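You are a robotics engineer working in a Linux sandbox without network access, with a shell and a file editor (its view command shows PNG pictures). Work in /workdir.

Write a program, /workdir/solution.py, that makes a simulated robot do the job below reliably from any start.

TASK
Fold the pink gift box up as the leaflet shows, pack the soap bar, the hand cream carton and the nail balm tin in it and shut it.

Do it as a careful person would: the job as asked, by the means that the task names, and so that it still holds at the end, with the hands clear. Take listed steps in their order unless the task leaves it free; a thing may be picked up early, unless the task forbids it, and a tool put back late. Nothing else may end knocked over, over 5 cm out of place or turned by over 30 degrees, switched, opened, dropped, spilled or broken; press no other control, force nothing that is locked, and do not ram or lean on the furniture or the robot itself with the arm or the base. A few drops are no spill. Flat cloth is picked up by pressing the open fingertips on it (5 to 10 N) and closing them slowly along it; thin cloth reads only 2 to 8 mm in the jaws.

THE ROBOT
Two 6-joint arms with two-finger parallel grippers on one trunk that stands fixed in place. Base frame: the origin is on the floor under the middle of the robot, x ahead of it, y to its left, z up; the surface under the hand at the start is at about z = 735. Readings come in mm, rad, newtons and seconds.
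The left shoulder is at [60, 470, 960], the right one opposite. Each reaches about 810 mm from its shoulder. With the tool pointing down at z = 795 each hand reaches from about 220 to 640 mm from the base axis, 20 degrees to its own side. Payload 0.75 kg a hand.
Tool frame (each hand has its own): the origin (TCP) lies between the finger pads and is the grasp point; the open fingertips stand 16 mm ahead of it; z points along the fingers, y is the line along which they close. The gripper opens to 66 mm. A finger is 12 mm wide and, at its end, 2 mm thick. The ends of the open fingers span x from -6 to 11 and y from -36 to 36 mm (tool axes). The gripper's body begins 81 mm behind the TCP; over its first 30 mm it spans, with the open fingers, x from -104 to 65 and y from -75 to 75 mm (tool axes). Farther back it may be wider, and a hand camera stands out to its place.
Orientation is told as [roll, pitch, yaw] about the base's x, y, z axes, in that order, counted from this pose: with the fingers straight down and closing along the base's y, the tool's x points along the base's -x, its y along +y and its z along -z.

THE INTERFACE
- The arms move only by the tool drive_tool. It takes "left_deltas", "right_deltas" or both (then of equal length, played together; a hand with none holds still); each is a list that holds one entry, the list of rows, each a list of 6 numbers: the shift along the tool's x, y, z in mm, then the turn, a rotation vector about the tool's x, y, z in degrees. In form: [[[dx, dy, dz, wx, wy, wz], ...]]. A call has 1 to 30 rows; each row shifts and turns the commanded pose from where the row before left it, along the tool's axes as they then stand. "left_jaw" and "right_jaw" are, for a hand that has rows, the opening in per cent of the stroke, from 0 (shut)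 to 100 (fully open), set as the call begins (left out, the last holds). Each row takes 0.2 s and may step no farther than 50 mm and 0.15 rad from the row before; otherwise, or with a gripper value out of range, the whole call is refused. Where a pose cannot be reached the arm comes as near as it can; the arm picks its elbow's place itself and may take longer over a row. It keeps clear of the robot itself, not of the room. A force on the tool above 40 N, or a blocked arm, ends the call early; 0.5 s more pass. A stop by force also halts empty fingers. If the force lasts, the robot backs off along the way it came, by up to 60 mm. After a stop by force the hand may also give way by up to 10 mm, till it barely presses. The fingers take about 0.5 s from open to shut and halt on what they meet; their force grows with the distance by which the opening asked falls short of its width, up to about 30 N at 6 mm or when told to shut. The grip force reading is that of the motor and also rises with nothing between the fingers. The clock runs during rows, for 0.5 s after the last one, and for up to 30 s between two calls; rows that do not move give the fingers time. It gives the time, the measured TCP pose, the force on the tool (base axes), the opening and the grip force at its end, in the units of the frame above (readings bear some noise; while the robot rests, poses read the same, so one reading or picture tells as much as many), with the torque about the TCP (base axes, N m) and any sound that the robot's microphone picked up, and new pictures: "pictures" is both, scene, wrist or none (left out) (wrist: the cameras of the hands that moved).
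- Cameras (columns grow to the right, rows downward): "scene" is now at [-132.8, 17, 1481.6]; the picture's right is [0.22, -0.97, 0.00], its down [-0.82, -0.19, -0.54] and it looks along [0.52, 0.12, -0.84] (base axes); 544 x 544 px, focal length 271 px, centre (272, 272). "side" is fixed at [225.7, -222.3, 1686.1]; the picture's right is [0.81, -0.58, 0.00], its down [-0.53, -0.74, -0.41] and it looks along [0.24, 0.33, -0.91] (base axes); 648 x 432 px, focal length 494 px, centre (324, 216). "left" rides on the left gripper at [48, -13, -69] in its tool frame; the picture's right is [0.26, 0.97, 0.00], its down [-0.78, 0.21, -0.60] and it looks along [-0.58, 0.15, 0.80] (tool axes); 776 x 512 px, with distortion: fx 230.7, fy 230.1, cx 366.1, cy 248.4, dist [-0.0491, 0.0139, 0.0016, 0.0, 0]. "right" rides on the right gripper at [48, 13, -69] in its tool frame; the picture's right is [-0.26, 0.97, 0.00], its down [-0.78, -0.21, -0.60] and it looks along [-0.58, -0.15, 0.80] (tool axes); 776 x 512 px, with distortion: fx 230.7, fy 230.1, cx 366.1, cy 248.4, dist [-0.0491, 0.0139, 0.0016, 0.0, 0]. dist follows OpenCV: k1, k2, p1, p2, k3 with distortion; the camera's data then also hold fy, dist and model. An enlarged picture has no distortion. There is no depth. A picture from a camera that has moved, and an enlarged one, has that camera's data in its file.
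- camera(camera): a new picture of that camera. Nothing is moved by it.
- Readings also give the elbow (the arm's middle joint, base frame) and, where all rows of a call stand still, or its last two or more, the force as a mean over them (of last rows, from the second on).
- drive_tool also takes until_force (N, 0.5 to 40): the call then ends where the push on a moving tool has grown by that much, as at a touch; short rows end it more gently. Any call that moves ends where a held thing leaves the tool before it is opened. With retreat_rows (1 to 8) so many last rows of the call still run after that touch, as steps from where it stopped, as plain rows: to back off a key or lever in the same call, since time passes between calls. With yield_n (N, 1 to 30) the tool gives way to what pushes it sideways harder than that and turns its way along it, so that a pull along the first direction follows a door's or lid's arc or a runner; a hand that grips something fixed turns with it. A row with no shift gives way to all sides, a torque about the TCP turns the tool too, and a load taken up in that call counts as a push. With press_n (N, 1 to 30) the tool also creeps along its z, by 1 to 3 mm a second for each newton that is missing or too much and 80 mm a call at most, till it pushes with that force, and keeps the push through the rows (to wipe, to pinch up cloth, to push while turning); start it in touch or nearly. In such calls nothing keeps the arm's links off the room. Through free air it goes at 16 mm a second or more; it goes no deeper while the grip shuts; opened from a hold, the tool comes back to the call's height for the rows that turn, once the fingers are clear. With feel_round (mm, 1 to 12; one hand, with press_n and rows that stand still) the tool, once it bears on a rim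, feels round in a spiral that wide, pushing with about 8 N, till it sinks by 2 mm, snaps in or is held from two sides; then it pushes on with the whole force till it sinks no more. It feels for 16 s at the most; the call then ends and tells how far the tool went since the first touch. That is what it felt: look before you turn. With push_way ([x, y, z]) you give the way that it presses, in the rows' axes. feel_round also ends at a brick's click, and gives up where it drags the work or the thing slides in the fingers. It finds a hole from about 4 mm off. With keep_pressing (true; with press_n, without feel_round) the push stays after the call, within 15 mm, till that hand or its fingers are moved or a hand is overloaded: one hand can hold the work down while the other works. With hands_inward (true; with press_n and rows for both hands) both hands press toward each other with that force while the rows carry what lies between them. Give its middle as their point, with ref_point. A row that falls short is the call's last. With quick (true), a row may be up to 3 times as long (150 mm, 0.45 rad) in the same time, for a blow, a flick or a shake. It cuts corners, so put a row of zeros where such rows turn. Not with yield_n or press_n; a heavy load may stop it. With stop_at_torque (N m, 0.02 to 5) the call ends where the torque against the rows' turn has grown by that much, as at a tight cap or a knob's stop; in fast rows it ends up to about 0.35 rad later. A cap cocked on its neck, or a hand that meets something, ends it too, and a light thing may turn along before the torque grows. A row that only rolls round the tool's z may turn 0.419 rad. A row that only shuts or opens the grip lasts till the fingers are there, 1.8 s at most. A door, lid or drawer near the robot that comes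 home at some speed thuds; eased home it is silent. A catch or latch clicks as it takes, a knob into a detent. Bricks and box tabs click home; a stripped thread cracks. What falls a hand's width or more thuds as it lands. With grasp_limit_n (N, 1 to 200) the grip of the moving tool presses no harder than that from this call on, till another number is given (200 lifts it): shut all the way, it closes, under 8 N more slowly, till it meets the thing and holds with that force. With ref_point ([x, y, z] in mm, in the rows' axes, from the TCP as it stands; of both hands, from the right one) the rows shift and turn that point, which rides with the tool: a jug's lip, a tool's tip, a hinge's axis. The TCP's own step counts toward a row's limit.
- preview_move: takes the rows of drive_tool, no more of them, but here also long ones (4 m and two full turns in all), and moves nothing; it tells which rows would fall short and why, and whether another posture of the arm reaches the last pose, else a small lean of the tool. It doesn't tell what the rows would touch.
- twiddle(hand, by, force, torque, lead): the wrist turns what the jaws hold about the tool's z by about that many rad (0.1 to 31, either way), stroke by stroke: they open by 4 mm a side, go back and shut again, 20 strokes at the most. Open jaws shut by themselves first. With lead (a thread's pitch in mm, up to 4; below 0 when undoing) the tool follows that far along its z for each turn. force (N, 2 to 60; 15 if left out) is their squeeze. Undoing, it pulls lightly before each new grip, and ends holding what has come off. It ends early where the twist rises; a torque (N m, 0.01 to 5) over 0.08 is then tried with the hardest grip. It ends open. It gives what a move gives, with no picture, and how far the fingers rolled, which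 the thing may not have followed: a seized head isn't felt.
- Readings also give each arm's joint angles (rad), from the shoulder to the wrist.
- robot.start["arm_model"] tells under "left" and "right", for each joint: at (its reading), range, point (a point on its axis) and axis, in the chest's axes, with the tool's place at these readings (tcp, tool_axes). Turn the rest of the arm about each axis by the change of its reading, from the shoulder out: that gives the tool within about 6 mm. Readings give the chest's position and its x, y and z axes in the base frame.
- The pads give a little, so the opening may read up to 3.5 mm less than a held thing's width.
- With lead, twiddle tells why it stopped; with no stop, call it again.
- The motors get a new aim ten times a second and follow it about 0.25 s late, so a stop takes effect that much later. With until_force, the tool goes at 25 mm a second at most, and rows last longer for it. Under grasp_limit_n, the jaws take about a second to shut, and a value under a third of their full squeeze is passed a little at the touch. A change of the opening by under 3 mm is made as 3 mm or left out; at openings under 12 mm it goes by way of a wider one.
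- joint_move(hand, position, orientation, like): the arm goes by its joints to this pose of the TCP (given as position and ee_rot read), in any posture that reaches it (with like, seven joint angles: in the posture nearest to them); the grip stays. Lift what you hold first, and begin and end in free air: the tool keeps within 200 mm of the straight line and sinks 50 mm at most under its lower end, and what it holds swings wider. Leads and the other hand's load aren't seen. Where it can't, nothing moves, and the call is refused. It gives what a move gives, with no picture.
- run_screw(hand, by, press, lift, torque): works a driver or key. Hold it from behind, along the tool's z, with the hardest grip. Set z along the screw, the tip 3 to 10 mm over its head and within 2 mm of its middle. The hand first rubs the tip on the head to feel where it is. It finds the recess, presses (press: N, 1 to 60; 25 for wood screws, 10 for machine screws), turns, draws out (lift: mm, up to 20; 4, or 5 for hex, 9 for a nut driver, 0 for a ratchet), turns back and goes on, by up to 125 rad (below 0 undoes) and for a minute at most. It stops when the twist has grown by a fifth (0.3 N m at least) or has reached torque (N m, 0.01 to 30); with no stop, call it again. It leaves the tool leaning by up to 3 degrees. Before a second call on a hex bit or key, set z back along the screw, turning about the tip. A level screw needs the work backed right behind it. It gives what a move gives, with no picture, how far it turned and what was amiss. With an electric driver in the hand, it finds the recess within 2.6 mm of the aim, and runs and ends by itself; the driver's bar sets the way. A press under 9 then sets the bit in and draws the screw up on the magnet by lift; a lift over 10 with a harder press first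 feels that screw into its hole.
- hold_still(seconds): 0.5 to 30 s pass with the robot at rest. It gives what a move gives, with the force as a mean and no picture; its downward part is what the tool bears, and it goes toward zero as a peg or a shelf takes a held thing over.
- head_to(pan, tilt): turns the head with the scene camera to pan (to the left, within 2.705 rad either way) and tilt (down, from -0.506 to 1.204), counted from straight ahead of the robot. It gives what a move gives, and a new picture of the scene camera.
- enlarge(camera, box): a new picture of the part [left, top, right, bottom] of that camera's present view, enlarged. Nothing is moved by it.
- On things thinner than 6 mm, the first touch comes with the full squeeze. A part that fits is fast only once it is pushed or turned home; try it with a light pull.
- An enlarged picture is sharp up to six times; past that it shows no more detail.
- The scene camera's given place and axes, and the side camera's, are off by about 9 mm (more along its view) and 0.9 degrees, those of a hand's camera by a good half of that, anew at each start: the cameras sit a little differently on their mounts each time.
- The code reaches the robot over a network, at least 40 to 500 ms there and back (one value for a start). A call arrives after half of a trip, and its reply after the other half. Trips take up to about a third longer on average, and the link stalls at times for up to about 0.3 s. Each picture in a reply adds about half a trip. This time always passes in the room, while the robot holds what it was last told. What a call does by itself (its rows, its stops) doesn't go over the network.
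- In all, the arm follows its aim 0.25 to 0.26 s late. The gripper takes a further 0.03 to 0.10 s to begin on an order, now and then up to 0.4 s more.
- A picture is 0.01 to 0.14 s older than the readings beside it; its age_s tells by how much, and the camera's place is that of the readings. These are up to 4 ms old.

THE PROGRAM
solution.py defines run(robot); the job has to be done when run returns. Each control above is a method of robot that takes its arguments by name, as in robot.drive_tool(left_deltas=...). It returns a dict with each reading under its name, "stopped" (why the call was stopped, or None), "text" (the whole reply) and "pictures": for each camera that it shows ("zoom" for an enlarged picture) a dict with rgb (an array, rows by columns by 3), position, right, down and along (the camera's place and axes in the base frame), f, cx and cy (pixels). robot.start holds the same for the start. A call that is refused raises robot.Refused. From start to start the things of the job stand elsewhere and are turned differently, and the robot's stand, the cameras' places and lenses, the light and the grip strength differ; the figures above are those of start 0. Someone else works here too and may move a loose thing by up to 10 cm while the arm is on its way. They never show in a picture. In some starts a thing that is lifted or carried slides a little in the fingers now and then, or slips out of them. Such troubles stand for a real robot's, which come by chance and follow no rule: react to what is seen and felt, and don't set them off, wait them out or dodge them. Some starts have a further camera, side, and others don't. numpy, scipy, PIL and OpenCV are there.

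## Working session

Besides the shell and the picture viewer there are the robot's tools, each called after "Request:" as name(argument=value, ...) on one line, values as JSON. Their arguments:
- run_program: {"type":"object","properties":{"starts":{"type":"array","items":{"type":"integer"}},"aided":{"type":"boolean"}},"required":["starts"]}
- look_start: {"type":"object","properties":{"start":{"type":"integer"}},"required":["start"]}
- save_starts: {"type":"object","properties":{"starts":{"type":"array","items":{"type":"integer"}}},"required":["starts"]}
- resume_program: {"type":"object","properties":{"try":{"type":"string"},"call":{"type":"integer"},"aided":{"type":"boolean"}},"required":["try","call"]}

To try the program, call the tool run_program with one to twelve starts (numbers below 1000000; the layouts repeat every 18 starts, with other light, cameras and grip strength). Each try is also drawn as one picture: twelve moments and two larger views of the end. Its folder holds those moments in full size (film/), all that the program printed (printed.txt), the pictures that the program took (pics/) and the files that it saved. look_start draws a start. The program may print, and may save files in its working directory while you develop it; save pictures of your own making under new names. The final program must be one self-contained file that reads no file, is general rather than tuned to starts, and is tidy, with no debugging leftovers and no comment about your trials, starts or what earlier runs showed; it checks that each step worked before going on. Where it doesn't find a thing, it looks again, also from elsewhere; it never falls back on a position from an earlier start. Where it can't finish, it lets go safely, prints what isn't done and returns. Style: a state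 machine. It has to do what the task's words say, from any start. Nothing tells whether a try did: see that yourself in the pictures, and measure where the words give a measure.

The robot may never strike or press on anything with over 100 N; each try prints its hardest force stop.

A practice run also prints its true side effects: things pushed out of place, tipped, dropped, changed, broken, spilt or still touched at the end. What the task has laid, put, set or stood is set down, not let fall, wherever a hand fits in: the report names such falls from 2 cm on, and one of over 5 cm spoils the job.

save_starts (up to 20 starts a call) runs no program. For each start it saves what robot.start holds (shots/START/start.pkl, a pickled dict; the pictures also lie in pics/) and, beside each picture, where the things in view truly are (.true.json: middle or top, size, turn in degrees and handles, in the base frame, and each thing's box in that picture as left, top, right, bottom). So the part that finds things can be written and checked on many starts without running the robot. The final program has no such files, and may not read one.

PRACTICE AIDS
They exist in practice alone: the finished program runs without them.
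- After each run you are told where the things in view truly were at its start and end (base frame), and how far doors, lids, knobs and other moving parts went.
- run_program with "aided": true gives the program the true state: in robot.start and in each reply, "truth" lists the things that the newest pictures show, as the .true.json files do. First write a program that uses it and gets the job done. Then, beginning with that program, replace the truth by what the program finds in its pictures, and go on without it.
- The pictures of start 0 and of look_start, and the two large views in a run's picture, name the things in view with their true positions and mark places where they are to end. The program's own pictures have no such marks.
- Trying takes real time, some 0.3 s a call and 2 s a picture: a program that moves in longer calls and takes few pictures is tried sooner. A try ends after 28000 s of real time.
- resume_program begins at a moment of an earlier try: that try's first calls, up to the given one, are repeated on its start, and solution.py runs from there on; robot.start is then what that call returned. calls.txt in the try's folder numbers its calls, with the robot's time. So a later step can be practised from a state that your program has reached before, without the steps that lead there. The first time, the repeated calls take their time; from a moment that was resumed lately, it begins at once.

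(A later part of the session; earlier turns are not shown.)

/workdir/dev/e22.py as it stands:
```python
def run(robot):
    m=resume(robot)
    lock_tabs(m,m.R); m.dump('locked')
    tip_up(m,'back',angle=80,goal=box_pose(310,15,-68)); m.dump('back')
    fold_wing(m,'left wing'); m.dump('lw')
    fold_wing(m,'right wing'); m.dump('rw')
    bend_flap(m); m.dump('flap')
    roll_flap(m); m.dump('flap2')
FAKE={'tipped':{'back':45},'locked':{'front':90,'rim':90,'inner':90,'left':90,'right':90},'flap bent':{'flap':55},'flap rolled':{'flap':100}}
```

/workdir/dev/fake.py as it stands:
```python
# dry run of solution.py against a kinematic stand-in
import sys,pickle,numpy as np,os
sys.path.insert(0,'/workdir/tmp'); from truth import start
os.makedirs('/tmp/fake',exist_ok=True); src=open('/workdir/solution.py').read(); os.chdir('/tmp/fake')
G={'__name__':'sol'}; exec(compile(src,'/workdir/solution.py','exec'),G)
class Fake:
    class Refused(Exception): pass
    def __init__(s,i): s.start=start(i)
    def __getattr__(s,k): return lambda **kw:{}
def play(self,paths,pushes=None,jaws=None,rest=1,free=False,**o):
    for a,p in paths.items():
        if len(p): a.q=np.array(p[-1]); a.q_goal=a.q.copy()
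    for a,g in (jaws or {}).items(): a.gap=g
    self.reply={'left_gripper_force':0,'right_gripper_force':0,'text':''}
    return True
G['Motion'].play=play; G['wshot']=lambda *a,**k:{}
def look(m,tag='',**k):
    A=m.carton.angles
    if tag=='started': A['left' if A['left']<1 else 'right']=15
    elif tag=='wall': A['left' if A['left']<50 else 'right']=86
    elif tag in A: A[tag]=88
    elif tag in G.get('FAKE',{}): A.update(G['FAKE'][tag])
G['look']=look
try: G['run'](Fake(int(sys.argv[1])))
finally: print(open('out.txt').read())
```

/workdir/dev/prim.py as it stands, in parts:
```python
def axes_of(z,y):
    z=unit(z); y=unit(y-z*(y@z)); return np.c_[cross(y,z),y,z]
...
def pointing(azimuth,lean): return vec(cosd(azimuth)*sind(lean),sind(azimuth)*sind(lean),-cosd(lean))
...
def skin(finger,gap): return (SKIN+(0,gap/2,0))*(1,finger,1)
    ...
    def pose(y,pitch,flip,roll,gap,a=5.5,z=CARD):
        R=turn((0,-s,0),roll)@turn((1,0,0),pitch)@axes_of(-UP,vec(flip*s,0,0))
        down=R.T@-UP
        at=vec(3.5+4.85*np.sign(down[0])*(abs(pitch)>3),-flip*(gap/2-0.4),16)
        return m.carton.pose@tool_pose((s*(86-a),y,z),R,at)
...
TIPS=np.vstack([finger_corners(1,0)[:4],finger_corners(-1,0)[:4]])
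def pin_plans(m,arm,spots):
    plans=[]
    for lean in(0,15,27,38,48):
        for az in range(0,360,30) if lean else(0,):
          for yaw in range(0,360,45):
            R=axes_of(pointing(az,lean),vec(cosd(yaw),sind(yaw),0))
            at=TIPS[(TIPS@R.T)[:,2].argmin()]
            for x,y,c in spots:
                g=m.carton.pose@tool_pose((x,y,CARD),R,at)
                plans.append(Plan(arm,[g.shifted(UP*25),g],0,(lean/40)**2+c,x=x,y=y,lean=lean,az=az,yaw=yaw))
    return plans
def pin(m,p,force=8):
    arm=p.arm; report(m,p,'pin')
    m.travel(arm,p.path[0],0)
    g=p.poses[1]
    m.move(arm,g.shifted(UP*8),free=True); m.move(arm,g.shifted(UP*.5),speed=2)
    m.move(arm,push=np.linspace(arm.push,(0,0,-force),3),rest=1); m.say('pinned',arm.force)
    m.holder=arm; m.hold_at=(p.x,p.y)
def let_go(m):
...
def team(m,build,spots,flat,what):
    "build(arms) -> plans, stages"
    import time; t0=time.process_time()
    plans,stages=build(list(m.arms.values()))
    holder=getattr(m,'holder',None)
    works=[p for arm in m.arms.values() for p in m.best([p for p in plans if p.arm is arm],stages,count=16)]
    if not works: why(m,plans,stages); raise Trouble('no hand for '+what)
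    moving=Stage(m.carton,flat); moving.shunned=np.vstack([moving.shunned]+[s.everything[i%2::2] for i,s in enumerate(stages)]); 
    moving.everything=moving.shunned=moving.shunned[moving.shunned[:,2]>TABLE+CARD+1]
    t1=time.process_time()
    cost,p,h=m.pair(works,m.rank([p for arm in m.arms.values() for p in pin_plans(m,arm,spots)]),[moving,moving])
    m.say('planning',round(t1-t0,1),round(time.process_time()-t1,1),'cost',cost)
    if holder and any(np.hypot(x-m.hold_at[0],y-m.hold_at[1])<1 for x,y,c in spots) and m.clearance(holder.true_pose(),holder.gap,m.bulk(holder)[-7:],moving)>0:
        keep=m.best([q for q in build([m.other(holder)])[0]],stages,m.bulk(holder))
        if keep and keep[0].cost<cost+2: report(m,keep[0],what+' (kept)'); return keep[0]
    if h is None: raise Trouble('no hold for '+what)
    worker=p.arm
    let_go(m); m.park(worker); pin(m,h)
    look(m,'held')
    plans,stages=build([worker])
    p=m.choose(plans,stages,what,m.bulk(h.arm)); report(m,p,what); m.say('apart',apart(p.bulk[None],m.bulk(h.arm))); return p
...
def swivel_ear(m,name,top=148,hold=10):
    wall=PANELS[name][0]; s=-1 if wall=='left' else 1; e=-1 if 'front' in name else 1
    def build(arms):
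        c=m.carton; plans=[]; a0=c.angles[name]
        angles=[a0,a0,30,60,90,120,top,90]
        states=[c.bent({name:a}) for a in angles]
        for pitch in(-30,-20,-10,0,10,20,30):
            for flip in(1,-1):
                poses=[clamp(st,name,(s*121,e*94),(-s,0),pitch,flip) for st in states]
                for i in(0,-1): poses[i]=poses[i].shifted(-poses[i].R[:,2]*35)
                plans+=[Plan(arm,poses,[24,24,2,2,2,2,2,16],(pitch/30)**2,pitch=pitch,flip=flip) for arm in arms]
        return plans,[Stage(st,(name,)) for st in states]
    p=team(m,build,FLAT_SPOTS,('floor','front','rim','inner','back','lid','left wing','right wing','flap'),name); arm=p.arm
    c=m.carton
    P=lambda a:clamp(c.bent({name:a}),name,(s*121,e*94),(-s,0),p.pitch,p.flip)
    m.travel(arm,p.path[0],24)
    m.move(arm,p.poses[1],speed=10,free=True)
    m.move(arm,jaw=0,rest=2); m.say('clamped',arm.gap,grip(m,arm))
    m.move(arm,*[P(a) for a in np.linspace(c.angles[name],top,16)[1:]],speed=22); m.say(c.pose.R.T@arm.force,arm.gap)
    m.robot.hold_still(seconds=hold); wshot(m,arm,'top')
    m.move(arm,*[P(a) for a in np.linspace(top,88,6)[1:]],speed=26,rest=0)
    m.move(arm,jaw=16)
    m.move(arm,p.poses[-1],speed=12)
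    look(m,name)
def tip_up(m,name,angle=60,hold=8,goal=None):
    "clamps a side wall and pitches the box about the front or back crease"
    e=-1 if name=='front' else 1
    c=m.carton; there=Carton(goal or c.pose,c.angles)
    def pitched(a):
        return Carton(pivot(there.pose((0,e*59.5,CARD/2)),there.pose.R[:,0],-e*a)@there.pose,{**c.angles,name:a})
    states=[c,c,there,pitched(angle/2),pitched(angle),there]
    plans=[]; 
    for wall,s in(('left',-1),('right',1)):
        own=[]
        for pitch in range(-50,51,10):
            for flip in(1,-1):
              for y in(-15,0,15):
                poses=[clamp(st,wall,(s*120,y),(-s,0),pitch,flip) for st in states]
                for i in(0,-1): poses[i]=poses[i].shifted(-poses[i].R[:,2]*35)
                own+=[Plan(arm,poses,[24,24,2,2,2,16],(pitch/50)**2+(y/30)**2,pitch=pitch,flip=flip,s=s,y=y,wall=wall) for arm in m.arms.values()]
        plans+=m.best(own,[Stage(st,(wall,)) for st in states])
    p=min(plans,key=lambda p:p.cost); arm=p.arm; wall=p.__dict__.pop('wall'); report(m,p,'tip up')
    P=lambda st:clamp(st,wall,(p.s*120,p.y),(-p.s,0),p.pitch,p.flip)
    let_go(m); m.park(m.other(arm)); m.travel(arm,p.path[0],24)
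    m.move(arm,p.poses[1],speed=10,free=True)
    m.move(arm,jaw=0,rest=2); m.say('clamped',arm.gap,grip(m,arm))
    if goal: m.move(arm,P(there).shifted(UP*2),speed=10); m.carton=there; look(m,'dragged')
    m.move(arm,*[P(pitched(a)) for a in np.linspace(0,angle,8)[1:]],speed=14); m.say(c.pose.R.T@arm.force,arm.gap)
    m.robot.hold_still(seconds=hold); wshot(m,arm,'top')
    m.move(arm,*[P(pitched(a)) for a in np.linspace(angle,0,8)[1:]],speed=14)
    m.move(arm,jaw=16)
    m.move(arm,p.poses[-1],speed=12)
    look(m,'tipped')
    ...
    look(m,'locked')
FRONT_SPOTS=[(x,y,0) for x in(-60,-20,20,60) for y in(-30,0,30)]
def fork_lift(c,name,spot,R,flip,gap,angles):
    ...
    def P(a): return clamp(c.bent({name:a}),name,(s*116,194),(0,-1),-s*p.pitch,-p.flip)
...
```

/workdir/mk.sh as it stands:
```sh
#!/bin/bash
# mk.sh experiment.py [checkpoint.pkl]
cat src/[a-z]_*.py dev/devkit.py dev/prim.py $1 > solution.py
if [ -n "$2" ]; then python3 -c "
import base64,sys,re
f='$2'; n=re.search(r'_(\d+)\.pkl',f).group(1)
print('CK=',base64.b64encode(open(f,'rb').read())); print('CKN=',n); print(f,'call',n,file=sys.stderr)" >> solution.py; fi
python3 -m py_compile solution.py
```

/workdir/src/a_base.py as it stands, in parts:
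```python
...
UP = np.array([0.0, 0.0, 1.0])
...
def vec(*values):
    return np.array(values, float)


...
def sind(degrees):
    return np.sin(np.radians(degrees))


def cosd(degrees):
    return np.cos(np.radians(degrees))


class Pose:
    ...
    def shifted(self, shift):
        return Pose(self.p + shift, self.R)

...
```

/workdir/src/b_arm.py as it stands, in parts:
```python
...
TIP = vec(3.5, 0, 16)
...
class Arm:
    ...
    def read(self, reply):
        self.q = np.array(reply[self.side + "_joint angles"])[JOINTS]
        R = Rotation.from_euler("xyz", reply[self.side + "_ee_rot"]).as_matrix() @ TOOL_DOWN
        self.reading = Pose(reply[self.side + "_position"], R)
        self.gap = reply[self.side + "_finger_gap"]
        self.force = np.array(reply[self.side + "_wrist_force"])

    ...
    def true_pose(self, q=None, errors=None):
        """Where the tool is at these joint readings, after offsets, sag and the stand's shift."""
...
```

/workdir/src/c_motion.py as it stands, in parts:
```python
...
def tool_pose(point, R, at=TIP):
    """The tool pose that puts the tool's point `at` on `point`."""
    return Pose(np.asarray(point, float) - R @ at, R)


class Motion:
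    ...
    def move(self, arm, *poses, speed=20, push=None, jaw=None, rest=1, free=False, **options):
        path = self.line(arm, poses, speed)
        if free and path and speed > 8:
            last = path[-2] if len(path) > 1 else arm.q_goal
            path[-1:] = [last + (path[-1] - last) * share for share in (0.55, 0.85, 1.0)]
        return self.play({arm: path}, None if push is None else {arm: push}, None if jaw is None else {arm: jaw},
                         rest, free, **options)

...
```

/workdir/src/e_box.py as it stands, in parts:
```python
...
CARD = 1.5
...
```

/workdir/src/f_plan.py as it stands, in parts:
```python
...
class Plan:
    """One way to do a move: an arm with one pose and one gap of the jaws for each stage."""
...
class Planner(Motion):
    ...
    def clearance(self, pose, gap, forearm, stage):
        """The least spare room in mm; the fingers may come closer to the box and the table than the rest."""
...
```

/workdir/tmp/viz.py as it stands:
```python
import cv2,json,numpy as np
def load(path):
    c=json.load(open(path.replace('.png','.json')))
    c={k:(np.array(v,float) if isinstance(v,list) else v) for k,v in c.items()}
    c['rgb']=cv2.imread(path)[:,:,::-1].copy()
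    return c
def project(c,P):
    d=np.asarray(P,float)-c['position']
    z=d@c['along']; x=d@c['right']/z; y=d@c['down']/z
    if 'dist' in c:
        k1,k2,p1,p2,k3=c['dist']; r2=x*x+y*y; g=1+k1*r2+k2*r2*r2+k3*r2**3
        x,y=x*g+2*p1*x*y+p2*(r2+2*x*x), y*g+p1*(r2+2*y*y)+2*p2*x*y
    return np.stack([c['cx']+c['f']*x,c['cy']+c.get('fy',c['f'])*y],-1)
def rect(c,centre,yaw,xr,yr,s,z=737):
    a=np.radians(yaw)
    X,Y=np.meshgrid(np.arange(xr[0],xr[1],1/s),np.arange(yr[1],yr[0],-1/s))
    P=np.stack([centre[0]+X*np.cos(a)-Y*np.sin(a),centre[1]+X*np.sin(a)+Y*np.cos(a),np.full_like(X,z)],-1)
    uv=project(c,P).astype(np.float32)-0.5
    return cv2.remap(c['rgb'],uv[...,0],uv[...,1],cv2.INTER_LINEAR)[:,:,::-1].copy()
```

```bash
cd /workdir && cat tmp/truth.py; cat tmp/lay2.py; python3 tmp/lay2.py
```

```text
import json,glob,pickle,numpy as np
def truth(i):
    T={}
    for f in sorted(glob.glob(f'/workdir/shots/{i}/pics/*.true.json')):
        for t in json.load(open(f))['things']: T[t['name']]=t
    return T
def start(i): return pickle.load(open(f'/workdir/shots/{i}/start.pkl','rb'))
import sys; sys.path.insert(0,'tmp')
from truth import *
from viz import *
import numpy as np
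P=np.load('tmp/poses.npy')
ims=[]
for i in range(18):
    c=load(f'shots/{i}/pics/000_scene.png')
    im=rect(c,(450,50),-90,(-520,520),(-380,420),0.25,735)
    x,y,a=P[i][:3]; R=np.array([[np.cos(a),-np.sin(a)],[np.sin(a),np.cos(a)]])
    f=lambda p:(R@p+(x,y))[0].round()
    cv2.putText(im,f'{i} {f((-86,-59.5)):.0f} {f((86,-59.5)):.0f}',(5,16),0,0.5,(255,0,0),2); ims.append(im)
ims+=[ims[0]*0]*2
cv2.imwrite('tmp/a.png',np.vstack([np.hstack(ims[i:i+5]) for i in range(0,20,5)]))
```

View /workdir/tmp/a.png

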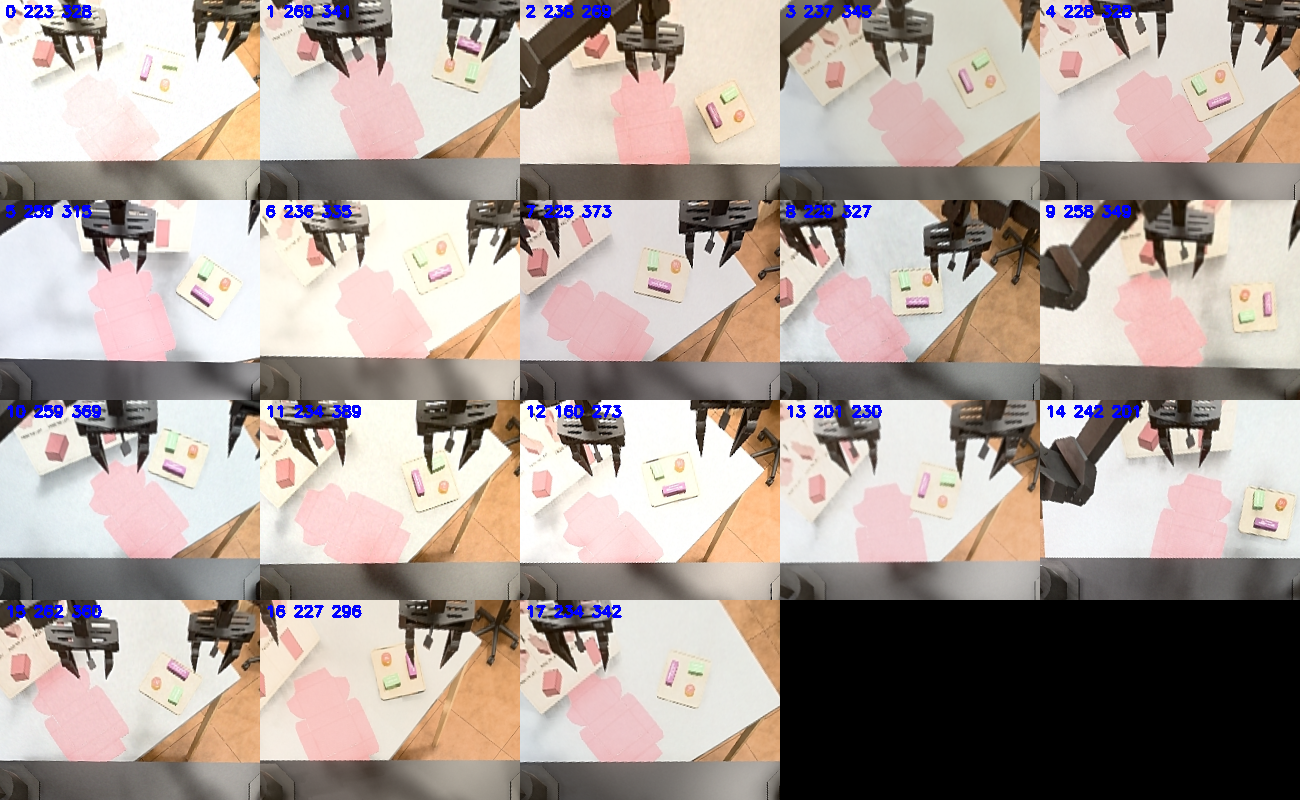

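```bash
cd /workdir && sed -i 's/box_pose(310,15,-68)/box_pose(305,5,-88)/' dev/e22.py && ./mk.sh dev/e22.py runs/025_start5/ck_pinched_235.pkl; python3 dev/fake.py 5 | cut -c1-250
```

```text
top left {'cost': 2.1, 'room': 23.1, 'x': -70.0, 'lean': 27.0, 'az': 150.0, 'yaw': 180.0} q [0.9 0.4 1.9 0.7 0.6 0.8] [0.9 0.5 1.9 0.8 0.6 0.8]
runs/025_start5/ck_pinched_235.pkl call 235
Traceback (most recent call last):
  File "/workdir/dev/fake.py", line 24, in <module>
    try: G['run'](Fake(int(sys.argv[1])))
         ~~~~~~~~^^^^^^^^^^^^^^^^^^^^^^^^
  File "/workdir/solution.py", line 1308, in run
    tip_up(m,'back',angle=80,goal=box_pose(305,5,-88)); m.dump('back')
    ~~~~~~^^^^^^^^^^^^^^^^^^^^^^^^^^^^^^^^^^^^^^^^^^^^
  File "/workdir/solution.py", line 1127, in tip_up
    p=min(plans,key=lambda p:p.cost); arm=p.arm; wall=p.__dict__.pop('wall'); report(m,p,'tip up')
ValueError: min() iterable argument is empty
```

```bash
cd /workdir && python3 - <<'E'
s=open('dev/prim.py').read()
s=s.replace("{**c.angles,name:a})","{**c.angles,name:max(a,c.angles[name])})")
a=s.index("    m.move(arm,*[P(pitched(a)) for a in np.linspace(0,angle,8)"); b=s.index("    m.move(arm,jaw=16)\n    m.move(arm,p.poses[-1],speed=12)\n    look(m,'tipped')")
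s=s[:a]+"    if angle:\n"+''.join('    '+l+'\n' for l in s[a:b].splitlines())+s[b:]
open('dev/prim.py','w').write(s)
E
sed -i "s/tip_up(m,'back',angle=80,goal=box_pose(305,5,-88))/tip_up(m,'back',angle=80,goal=box_pose(335,30,-66)); tip_up(m,'back',angle=0,goal=box_pose(305,5,-88))/" dev/e22.py && ./mk.sh dev/e22.py runs/025_start5/ck_pinched_235.pkl; python3 dev/fake.py 5 | cut -c1-250
```

```text
top left {'cost': 2.1, 'room': 23.1, 'x': -70.0, 'lean': 27.0, 'az': 150.0, 'yaw': 180.0} q [0.9 0.4 1.9 0.7 0.6 0.8] [0.9 0.5 1.9 0.8 0.6 0.8]
tip up left {'cost': 4.9, 'room': 4.3, 'pitch': 20.0, 'flip': -1.0, 's': -1.0, 'y': 0.0} q [ 1.1  0.5  1.6 -0.4  1.   1.8] [ 1.2  0.5  1.8 -0.4  1.   1.9]
clamped 0 0
[-0.7 -0.6  1.3] 0
tip up left {'cost': 0.0, 'room': 24.8, 'pitch': 0.0, 'flip': 1.0, 's': -1.0, 'y': 0.0} q [ 1.   0.5  1.7  0.   1.  -1.7] [ 1.   0.5  1.7  0.   1.  -2.1]
clamped 0 0
planning 0.0 3.1 cost 3.356342578293926
pin right {'cost': 2.1, 'room': 4.3, 'x': 60.0, 'y': 0.0, 'lean': 15.0, 'az': 90.0, 'yaw': 270.0} q [ 1.2  0.6  1.6 -0.4  0.7 -0.1] [ 1.2  0.7  1.6 -0.4  0.7 -0.1]
pinned [ 1.6  1.8 -0.3]
left wing left {'cost': 2.2, 'room': 6.1, 'pitch': 10.0, 'flip': 1.0} q [ 0.6  0.6  1.3  0.2  1.2 -0.9] [ 0.9  0.5  1.5 -0.   1.2  1. ]
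apart [41.2]
lifted [-99.5  16.5 123.8] [-0.4 -0.8  1.3] 44 0
clamped [-94.6  38.7 134.5] [-0.4 -0.8  1.3] 0 0
top [-41.2   2.1 136.2] [-0.4 -0.8  1.3] 0 0
planning 0.0 7.3 cost 5.96052061843878
pin left {'cost': 2.2, 'room': 4.0, 'x': -20.0, 'y': 0.0, 'lean': 15.0, 'az': 60.0, 'yaw': 90.0} q [ 1.1  0.7  1.6 -0.2  0.7 -0.2] [ 1.1  0.7  1.6 -0.2  0.7 -0.2]
pinned [-0.8  0.4  1.3]
right wing right {'cost': 4.6, 'room': 6.7, 'pitch': 10.0, 'flip': -1.0} q [ 0.7  0.7  1.2  0.1  1.1 -0.9] [ 1.   0.5  1.4 -0.1  1.1  1.1]
apart [17.1]
lifted [111.6 -62.9 123.8] [-1.7  1.7 -0.3] 44 0
clamped [122.5 -42.9 134.5] [-1.7  1.7 -0.3] 0 0
top [ 58.2 -35.3 136.2] [-1.7  1.7 -0.3] 0 0
planning 0.1 5.1 cost 11.51510893660451
flap (kept) right {'cost': 13.5, 'room': 8.3, 'x': 35.0, 'pitch': -40.0, 'flip': -1.0} q [ 0.6  0.7  1.  -2.5 -1.1  2. ] [ 0.7  0.5  1.5 -2.5 -0.7  1.7]
clamped [ 59.   18.2 182.8] [-1.7  1.7 -0.3] 0 0
top [ 75.8  63.  130.8] [-1.7  1.7 -0.3] 0 0
planning 0.1 15.9 cost inf
runs/025_start5/ck_pinched_235.pkl call 235
Traceback (most recent call last):
  File "/workdir/dev/fake.py", line 24, in <module>
    try: G['run'](Fake(int(sys.argv[1])))
         ~~~~~~~~^^^^^^^^^^^^^^^^^^^^^^^^
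  File "/workdir/solution.py", line 1313, in run
    roll_flap(m); m.dump('flap2')
    ~~~~~~~~~^^^
  File "/workdir/solution.py", line 1295, in roll_flap
    p=team(m,build,FRONT_SPOTS,('floor',),'roll flap'); arm=p.arm
  File "/workdir/solution.py", line 1040, in team
    if h is None: raise Trouble('no hold for '+what)
                  ^^^^^^^^^^^^^^^^^^^^^^^^^^^^^^^^^^
sol.Trouble: no hold for roll flap
```

```bash
cd /workdir && python3 - <<'E'
s=open('dev/prim.py').read()
a=s.index("def pin_plans"); b=s.index("def pin(m,p")
s=s[:a]+'''def pin_plans(m,arm,spots):
    plans=[]; both=np.vstack([skin(1,0),skin(-1,0)])-TIP
    for lean in(0,15,27,38,48,60):
        for az in range(0,360,30) if lean else(0,):
          for yaw in range(0,360,45):
            R=axes_of(pointing(az,lean),vec(cosd(yaw),sind(yaw),0))
            at=TIPS[(TIPS@R.T)[:,2].argmin()]
            for x,y,c,*wall in spots:
                if wall:
                    inward=vec(0,1,0) if wall[0]=='front' else vec(-np.sign(x),0,0)
                    if R[:,2]@inward<0.5: continue
                    pts=both@R.T; pts=pts[np.abs(pts@inward+12)<(3.3 if wall[0]=='front' else 1.2)]
                    g=m.carton.pose@tool_pose((x,y,53),R,TIP+R.T@pts[pts[:,2].argmin()])
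                elif lean>50: continue
                else: g=m.carton.pose@tool_pose((x,y,CARD),R,at)
                plans.append(Plan(arm,[g.shifted(UP*25),g.shifted(UP*(5 if wall else 0))],0,(lean/(70 if wall else 40))**2+c,x=x,y=y,lean=lean,az=az,yaw=yaw,goal=g))
    return plans
'''+s[b:]
s=s.replace("    g=p.poses[1]\n    m.move(arm,g.shifted(UP*8)","    g=p.goal\n    m.move(arm,g.shifted(UP*8)")
s=s.replace("for x,y,c in spots) and m.clearance(holder.true_pose(),","for x,y,*c in spots) and m.clearance(holder.true_pose().shifted(UP*6),")
s=s.replace("FRONT_SPOTS=[(x,y,0) for x in(-60,-20,20,60) for y in(-30,0,30)]","FRONT_SPOTS=[(x,y,0,'side') for x in(-86,86) for y in(-25,10)]")
open('dev/prim.py','w').write(s)
E
sed -i "s/    A=m.carton.angles/    A=m.carton.angles; m.box=m.carton.pose/" dev/fake.py
./mk.sh dev/e22.py runs/025_start5/ck_pinched_235.pkl; python3 dev/fake.py 5 | cut -c1-250
```

```text
top left {'cost': 2.1, 'room': 23.1, 'x': -70.0, 'lean': 27.0, 'az': 150.0, 'yaw': 180.0} q [0.9 0.4 1.9 0.7 0.6 0.8] [0.9 0.5 1.9 0.8 0.6 0.8]
tip up left {'cost': 4.9, 'room': 4.3, 'pitch': 20.0, 'flip': -1.0, 's': -1.0, 'y': 0.0} q [ 1.1  0.5  1.6 -0.4  1.   1.8] [ 1.2  0.5  1.8 -0.4  1.   1.9]
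clamped 0 0
[-0.7 -0.6  1.3] 0
tip up left {'cost': 0.0, 'room': 24.8, 'pitch': 0.0, 'flip': 1.0, 's': -1.0, 'y': 0.0} q [ 1.   0.5  1.7  0.   1.  -1.7] [ 1.   0.5  1.7  0.   1.  -2.1]
clamped 0 0
planning 0.0 0.4 cost 3.4110020011297393
pin right {'cost': 2.4, 'room': 7.4, 'x': 86.0, 'y': -25.0, 'lean': 60.0, 'az': 180.0, 'yaw': 180.0} q [ 0.8  0.5  2.3 -1.1 -0.8  2. ] [ 0.8  0.5  2.3 -1.1 -0.9  2. ]
pinned [ 1.6  1.8 -0.3]
left wing left {'cost': 2.2, 'room': 6.1, 'pitch': 10.0, 'flip': 1.0} q [ 0.6  0.6  1.3  0.2  1.2 -0.9] [ 0.9  0.5  1.5 -0.   1.2  1. ]
apart [115.9]
lifted [-112.8   51.   123.8] [-0.4 -0.8  1.3] 44 0
clamped [-116.    73.5  134.5] [-0.4 -0.8  1.3] 0 0
top [-53.1  58.  136.2] [-0.4 -0.8  1.3] 0 0
planning 0.0 0.5 cost 3.734626495680997
pin left {'cost': 2.4, 'room': 6.6, 'x': -86.0, 'y': 10.0, 'lean': 60.0, 'az': 30.0, 'yaw': 180.0} q [ 0.9  0.4  2.4 -0.  -0.7  0.8] [ 0.9  0.5  2.3 -0.  -0.7  0.8]
pinned [-0.8  0.4  1.3]
right wing right {'cost': 2.6, 'room': 6.7, 'pitch': 10.0, 'flip': -1.0} q [ 0.7  0.7  1.2  0.1  1.1 -0.9] [ 1.   0.5  1.4 -0.1  1.1  1.1]
apart [109.7]
lifted [112.8  51.  123.8] [-1.7  1.7 -0.3] 44 0
clamped [116.   73.5 134.5] [-1.7  1.7 -0.3] 0 0
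top [ 53.1  58.  136.2] [-1.7  1.7 -0.3] 0 0
planning 0.1 0.4 cost 8.645215511297033
pin right {'cost': 2.2, 'room': 6.7, 'x': 86.0, 'y': 10.0, 'lean': 60.0, 'az': 210.0, 'yaw': 270.0} q [ 0.6  0.7  1.8  1.2  1.1 -2. ] [ 0.6  0.7  1.8  1.2  1.1 -2.1]
pinned [ 1.6  1.8 -0.3]
flap left {'cost': 7.6, 'room': 24.3, 'x': -35.0, 'pitch': 20.0, 'flip': 1.0} q [ 0.6  0.9  0.7  0.3  1.4 -0.9] [ 0.7  0.5  1.3  0.2  0.9 -0.9]
apart [36.6]
clamped [-35.  108.3 182.8] [-0.4 -0.8  1.3] 0 0
top [-35.  156.2 130.8] [-0.4 -0.8  1.3] 0 0
planning 0.1 0.4 cost 3.3612207646873102
pin right {'cost': 2.3, 'room': 6.6, 'x': 86.0, 'y': -25.0, 'lean': 60.0, 'az': 210.0, 'yaw': 270.0} q [ 0.7  0.6  1.9  1.3  1.  -2.1] [ 0.7  0.7  1.9  1.3  1.  -2.1]
pinned [ 1.6  1.8 -0.3]
roll flap left {'cost': 2.2, 'room': 27.0, 'x': -35.0, 'pitch': -20.0, 'flip': 1.0} q [0.7 0.8 0.9 0.3 1.3 2.2] [0.8 0.5 1.5 0.3 0.9 2.3]
apart [88.9]
4 [-35.   49.5 182.7] [-0.4 -0.8  1.3] 20.0 0
5 [-35.   38.3 166.7] [-0.4 -0.8  1.3] 48.0 0
7 [-35.   44.8 145.1] [-0.4 -0.8  1.3] 32.0 0
9 [-35.   58.7 134.3] [-0.4 -0.8  1.3] 11.058666578588236 0
runs/025_start5/ck_pinched_235.pkl call 235
```

Request:
resume_program(try="025_start5", call=235, aided=true)

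```text
start 5: the program ran to its end; ended at 837 s after 112 calls; force stops 0; side effects: gift box left side is still touched; picture: runs/029_start5/film.png
truly, at the start (base frame, mm): pink gift box middle [344.0, 34.0, 736.0], turned -71.0 degrees; soap bar middle [568.0, -235.0, 749.0], turned 152.0 degrees; pink gift box inside top [345.0, 34.0, 737.0], turned -71.0 degrees; hand cream carton middle [470.0, -223.0, 749.0], turned -126.0 degrees; nail balm tin middle [517.0, -309.0, 748.0], turned 146.0 degrees; gift goods tray middle [513.0, -252.0, 739.0], turned 146.0 degrees; pink gift box back wall middle [425.0, 62.0, 736.0], turned to -0.0 degrees (shut 90.0, open 0.0); pink gift box front wall middle [263.0, 6.0, 736.0], turned to -0.0 degrees (shut 90.0, open 0.0); pink gift box left side middle [307.0, 140.0, 736.0], turned to -0.0 degrees (shut 90.0, open 0.0); pink gift box wall top middle [236.0, -4.0, 736.0], turned to -0.0 degrees (shut 90.0, open 0.0); pink gift box left back ear middle [387.0, 167.0, 736.0], turned to 0.0 degrees (shut 90.0, open 0.0); pink gift box right side middle [380.0, -72.0, 736.0], turned to -0.0 degrees (shut 90.0, open 0.0); pink gift box left front ear middle [225.0, 111.0, 736.0], turned to -0.0 degrees (shut 90.0, open 0.0); pink gift box right back ear middle [460.0, -44.0, 736.0], turned to 0.0 degrees (shut 90.0, open 0.0); pink gift box inner wall middle [209.0, -13.0, 736.0], turned to -0.0 degrees (shut 90.0, open 0.0); pink gift box right front ear middle [298.0, -100.0, 736.0], turned to -0.0 degrees (shut 90.0, open 0.0)
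truly, at the end (base frame, mm): pink gift box middle [294.0, 6.0, 736.0], turned -89.0 degrees; soap bar middle [568.0, -235.0, 749.0], turned 152.0 degrees; pink gift box inside top [295.0, 6.0, 737.0], turned -89.0 degrees; hand cream carton middle [470.0, -223.0, 749.0], turned -126.0 degrees; nail balm tin middle [517.0, -309.0, 748.0], turned 146.0 degrees; pink gift box left side middle [292.0, 92.0, 762.0], turned to 89.7 degrees (shut 90.0, open 0.0); pink gift box left back ear middle [351.0, 65.0, 762.0], turned to 87.9 degrees (shut 90.0, open 0.0); pink gift box left front ear middle [235.0, 61.0, 762.0], turned to 89.6 degrees (shut 90.0, open 0.0); pink gift box left lid wing middle [380.0, 92.0, 832.0], turned to 85.7 degrees (shut 90.0, open 0.0); pink gift box lid flap middle [406.0, 8.0, 903.0], turned to 18.8 degrees (shut 90.0, open 0.0); pink gift box wall top middle [236.0, 4.0, 788.0], turned to 87.2 degrees (shut 90.0, open 0.0); pink gift box inner wall middle [239.0, 4.0, 763.0], turned to 92.0 degrees (shut 90.0, open 0.0); pink gift box front wall middle [234.0, 4.0, 762.0], turned to 89.5 degrees (shut 90.0, open 0.0); pink gift box back wall middle [373.0, 8.0, 753.0], turned to 41.8 degrees (shut 90.0, open 0.0); pink gift box lid middle [401.0, 8.0, 826.0], turned to 39.1 degrees (shut 90.0, open 0.0); pink gift box right lid wing middle [385.0, -77.0, 832.0], turned to 84.6 degrees (shut 90.0, open 0.0)
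truly, parts that move: pink gift box back wall turns from 90 (shut) to 0 (open) degrees: -0 at the start, -0.8 to 80.9 on the way, 41.8 at the end; pink gift box front wall turns from 90 (shut) to 0 (open) degrees: -0 at the start, -0 to 89.7 on the way, 89.5 at the end; pink gift box left side turns from 90 (shut) to 0 (open) degrees: -0 at the start, -0 to 90.5 on the way, 89.7 at the end; pink gift box wall top turns from 90 (shut) to 0 (open) degrees: -0 at the start, -0 to 88.4 on the way, 87.2 at the end; pink gift box left back ear turns from 90 (shut) to 0 (open) degrees: 0 at the start, 0 to 89.1 on the way, 87.9 at the end; pink gift box right side turns from 90 (shut) to 0 (open) degrees: -0 at the start, -0 to 90.6 on the way, 90.5 at the end; pink gift box left front ear turns from 90 (shut) to 0 (open) degrees: -0 at the start, -0 to 89.6 on the way, 89.6 at the end; pink gift box right back ear turns from 90 (shut) to 0 (open) degrees: 0 at the start, 0 to 89.2 on the way, 88 at the end
SOUND 247 {'heard': 'click, click'} ['heard: click, click']
```

```bash
cd /workdir; cut -c1-260 $(ls -d runs/*|tail -1)/out.txt; ls $(ls -d runs/*|tail -1)
```

```text
top left {'cost': 1.7, 'room': 15.7, 'x': -70.0, 'lean': 27.0, 'az': 150.0, 'yaw': 180.0} q [0.9 0.4 1.9 0.7 0.6 0.8] [0.9 0.5 1.9 0.8 0.6 0.7]
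locked | moved [-1.6 -0.8] 0.2 tilt 0 fro=90 rim=87 inn=92 lef=89 lfe=87 lbe=87 rig=89 rfe=88 rbe=88
tip up left {'cost': 4.8, 'room': 4.1, 'pitch': 20.0, 'flip': -1.0, 's': -1.0, 'y': 0.0} q [ 1.1  0.5  1.7 -0.4  0.9  1.8] [ 1.2  0.5  1.8 -0.4  0.9  1.9]
clamped 0.8 19.8
dragged | moved [ 0.4 -0.6] -0.3 tilt 0 fro=90 rim=87 inn=92 lef=89 lfe=87 lbe=87 rig=89 rfe=88 rbe=88
[-2.4 -0.8  3.5] 0.8
top | ([380.0, 50.0, 796.0], -66.0, 80) fro=90 rim=87 inn=92 bac=80 lef=89 lfe=90 lbe=89 rig=89 rbe=89
tipped | moved [0.3 0.4] 0.4 tilt 0 fro=90 rim=87 inn=92 bac=35 lef=89 lfe=90 lbe=87 rig=89 rfe=88 rbe=87
tip up right {'cost': 0.0, 'room': 27.0, 'pitch': 0.0, 'flip': 1.0, 's': 1.0, 'y': 0.0} q [ 1.   0.7  1.2 -0.   1.1  0.6] [ 1.   0.5  1.6 -0.1  0.9  1.1]
clamped 0.8 20.2
dragged | moved [-0.7  2.3] 0.3 tilt 0 fro=90 rim=87 inn=92 bac=35 lef=89 lfe=90 lbe=87 rig=89 rfe=88 rbe=87
tipped | moved [0.2 0.1] 0.1 tilt 0 fro=90 rim=87 inn=92 bac=34 lef=89 lfe=90 lbe=87 rig=89 rfe=88 rbe=87
planning 0.0 0.4 cost 3.4636629944472226
pin right {'cost': 2.4, 'room': 7.6, 'x': 86.0, 'y': -25.0, 'lean': 60.0, 'az': 180.0, 'yaw': 180.0} q [ 0.8  0.5  2.3 -1.1 -0.8  2. ] [ 0.8  0.6  2.2 -1.1 -0.9  2. ]
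pinned [-0.3  0.   7.4]
held | moved [ 0.2 -0. ] -0.1 tilt 0 fro=90 rim=87 inn=92 bac=34 lef=89 lfe=90 lbe=87 rig=89 rfe=88 rbe=87
left wing left {'cost': 2.3, 'room': 6.1, 'pitch': 10.0, 'flip': 1.0} q [ 0.6  0.7  1.2  0.2  1.2 -0.9] [ 0.9  0.5  1.5 -0.   1.2  1. ]
apart [116.8]
lifted [-115.6   53.3  126.9] [ 2.8  2.5 -0.9] 44.0 0.1
 | ([306.0, 6.0, 736.0], -87.0, 0) fro=90 rim=87 inn=92 lid=6 lef=89 lbe=89 lw=3 rig=89 rbe=89
clamped [-117.9   71.7  133.3] [-1.2 -2.7 -1.6] 0.8 20.1
 | ([302.0, 8.0, 738.0], -84.0, 1) fro=90 rim=87 inn=92 bac=78 lid=5 lbe=89 lw=-3 rig=89 rbe=89
top [-58.3  63.1 137. ] [-5.8 -2.1  0.6] 1.6 19.8
 | ([301.0, 8.0, 740.0], -84.0, 2) fro=90 rim=87 inn=92 bac=75 lid=4 fla=-20 lbe=89 lw=146 rig=90 rbe=89
left wing | moved [-1.4 -6.4] 4.4 tilt 2 fro=90 rim=87 inn=92 bac=32 lef=89 lfe=90 lbe=88 lw=86 rig=91 rfe=88 rbe=88
planning 0.0 0.4 cost 4.395224663288212
pin left {'cost': 2.3, 'room': 7.6, 'x': -86.0, 'y': 10.0, 'lean': 60.0, 'az': 0.0, 'yaw': 180.0} q [ 0.7  0.5  2.3 -0.9 -0.8  1.9] [ 0.7  0.5  2.3 -0.8 -0.8  1.9]
pinned [-2.1  1.2  8.6]
held | moved [0.8 0.1] -0.1 tilt 0 fro=90 rim=87 inn=92 bac=31 lef=90 lfe=90 lbe=88 lw=86 rig=90 rfe=88 rbe=88
right wing right {'cost': 3.3, 'room': 6.7, 'pitch': 10.0, 'flip': -1.0} q [ 0.7  0.8  0.9  0.1  1.2 -1. ] [ 1.   0.5  1.4 -0.1  1.2  1. ]
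apart [106.3]
lifted [115.5  54.  127.9] [-3.   3.6 -0.6] 44.8 0.1
 | ([300.0, 5.0, 736.0], -84.0, 0) fro=90 rim=87 inn=92 bac=80 lid=5 fla=-8 lef=90 lfe=90 lbe=89 lw=86 rw=3
clamped [114.9  72.1 134.3] [ 0.5 -4.  -1.3] 0.8 20.1
 | ([298.0, 3.0, 739.0], -86.0, 2) fro=90 rim=87 inn=92 bac=81 lid=3 fla=-8 lef=90 lfe=90 lbe=89 lw=86 rw=-3
top [ 58.9  63.4 135.8] [ 4.8 -2.2 -0.5] 1.6 19.7
 | ([293.0, 3.0, 740.0], -89.0, 3) fro=90 rim=87 inn=92 bac=75 lid=3 fla=-19 lef=90 lfe=90 lbe=89 lw=86 rw=146
right wing | moved [ 0.1 -7.5] -5.4 tilt 3 fro=90 rim=87 inn=92 bac=33 lef=90 lfe=90 lbe=88 lw=86 rig=90 rfe=90 rbe=88 rw=85
planning 0.0 0.4 cost 12.136982163791707
flap (kept) right {'cost': 11.1, 'room': 11.3, 'x': 35.0, 'pitch': -40.0, 'flip': -1.0} q [ 0.6  0.8  1.  -2.5 -1.   1.9] [ 0.6  0.7  1.3 -2.5 -0.9  1.8]
clamped [ 36.  114.1 185.7] [ 3.4 -1.4  0.8] 0.8 19.7
 | ([293.0, 4.0, 737.0], -89.0, 1) fro=90 rim=87 inn=92 bac=70 lid=5 lef=89 lfe=90 lbe=88 lw=86 rw=85
top [ 33.8 183.3 109.6] [0.6 1.2 2. ] 1.2 20.2
 | ([294.0, 5.0, 737.0], -88.0, 1) fro=90 rim=87 inn=92 bac=30 lid=3 fla=100 lef=90 lfe=90 lbe=88 lw=86 rw=85
flap bent | moved [-1.1  0.3] 0.3 tilt 0 fro=90 rim=87 inn=92 bac=32 fla=51 lef=90 lfe=90 lbe=88 lw=86 rig=90 rfe=90 rbe=88 rw=85
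planning 0.1 0.4 cost 4.981183155713224
roll flap (kept) right {'cost': 4.8, 'room': 5.4, 'x': 35.0, 'pitch': 40.0, 'flip': 1.0} q [ 0.6  0.9  1.   0.6  1.  -1.2] [ 0.8  0.4  1.7  0.8  0.6 -1.3]
4 [ 33.3  53.6 193.3] [-3.   1.9 -0.5] 20.0 0.3
 | ([294.0, 6.0, 736.0], -89.0, 0) fro=90 rim=87 inn=92 bac=72 lid=5 fla=61 lef=90 lfe=90 lbe=89 lw=86 rw=85
5 [ 32.8  40.8 174.7] [0.  0.4 1.3] 48.0 0.6
 | ([294.0, 6.0, 736.0], -89.0, 0) fro=90 rim=87 inn=92 bac=68 lid=6 fla=78 lef=90 lfe=90 lbe=88 lw=86 rw=85
7 [ 33.3  49.9 154.3] [1.1 1.5 4.4] 32.4 0.9
 | ([294.0, 6.0, 736.0], -89.0, 0) fro=90 rim=87 inn=92 bac=48 lid=50 fla=42 lef=90 lfe=90 lbe=88 lw=86 rw=85
9 [ 32.9  64.4 142.4] [ 2.5 -1.6  1.6] 12.0 0.7
 | ([294.0, 6.0, 736.0], -89.0, 0) fro=90 rim=87 inn=92 bac=35 lid=71 lef=90 lfe=90 lbe=88 lw=86 rw=85
flap rolled | moved [0.  0.1] 0.1 tilt 0 fro=90 rim=87 inn=92 bac=42 lid=39 fla=19 lef=90 lfe=90 lbe=88 lw=86 rig=90 rfe=90 rbe=88 rw=85
calls.txt
ck_back_273.pkl
ck_flap2_347.pkl
ck_flap_328.pkl
ck_locked_251.pkl
ck_lw_293.pkl
ck_rw_316.pkl
film
film.png
out.txt
pics
printed.txt
solution.py
```

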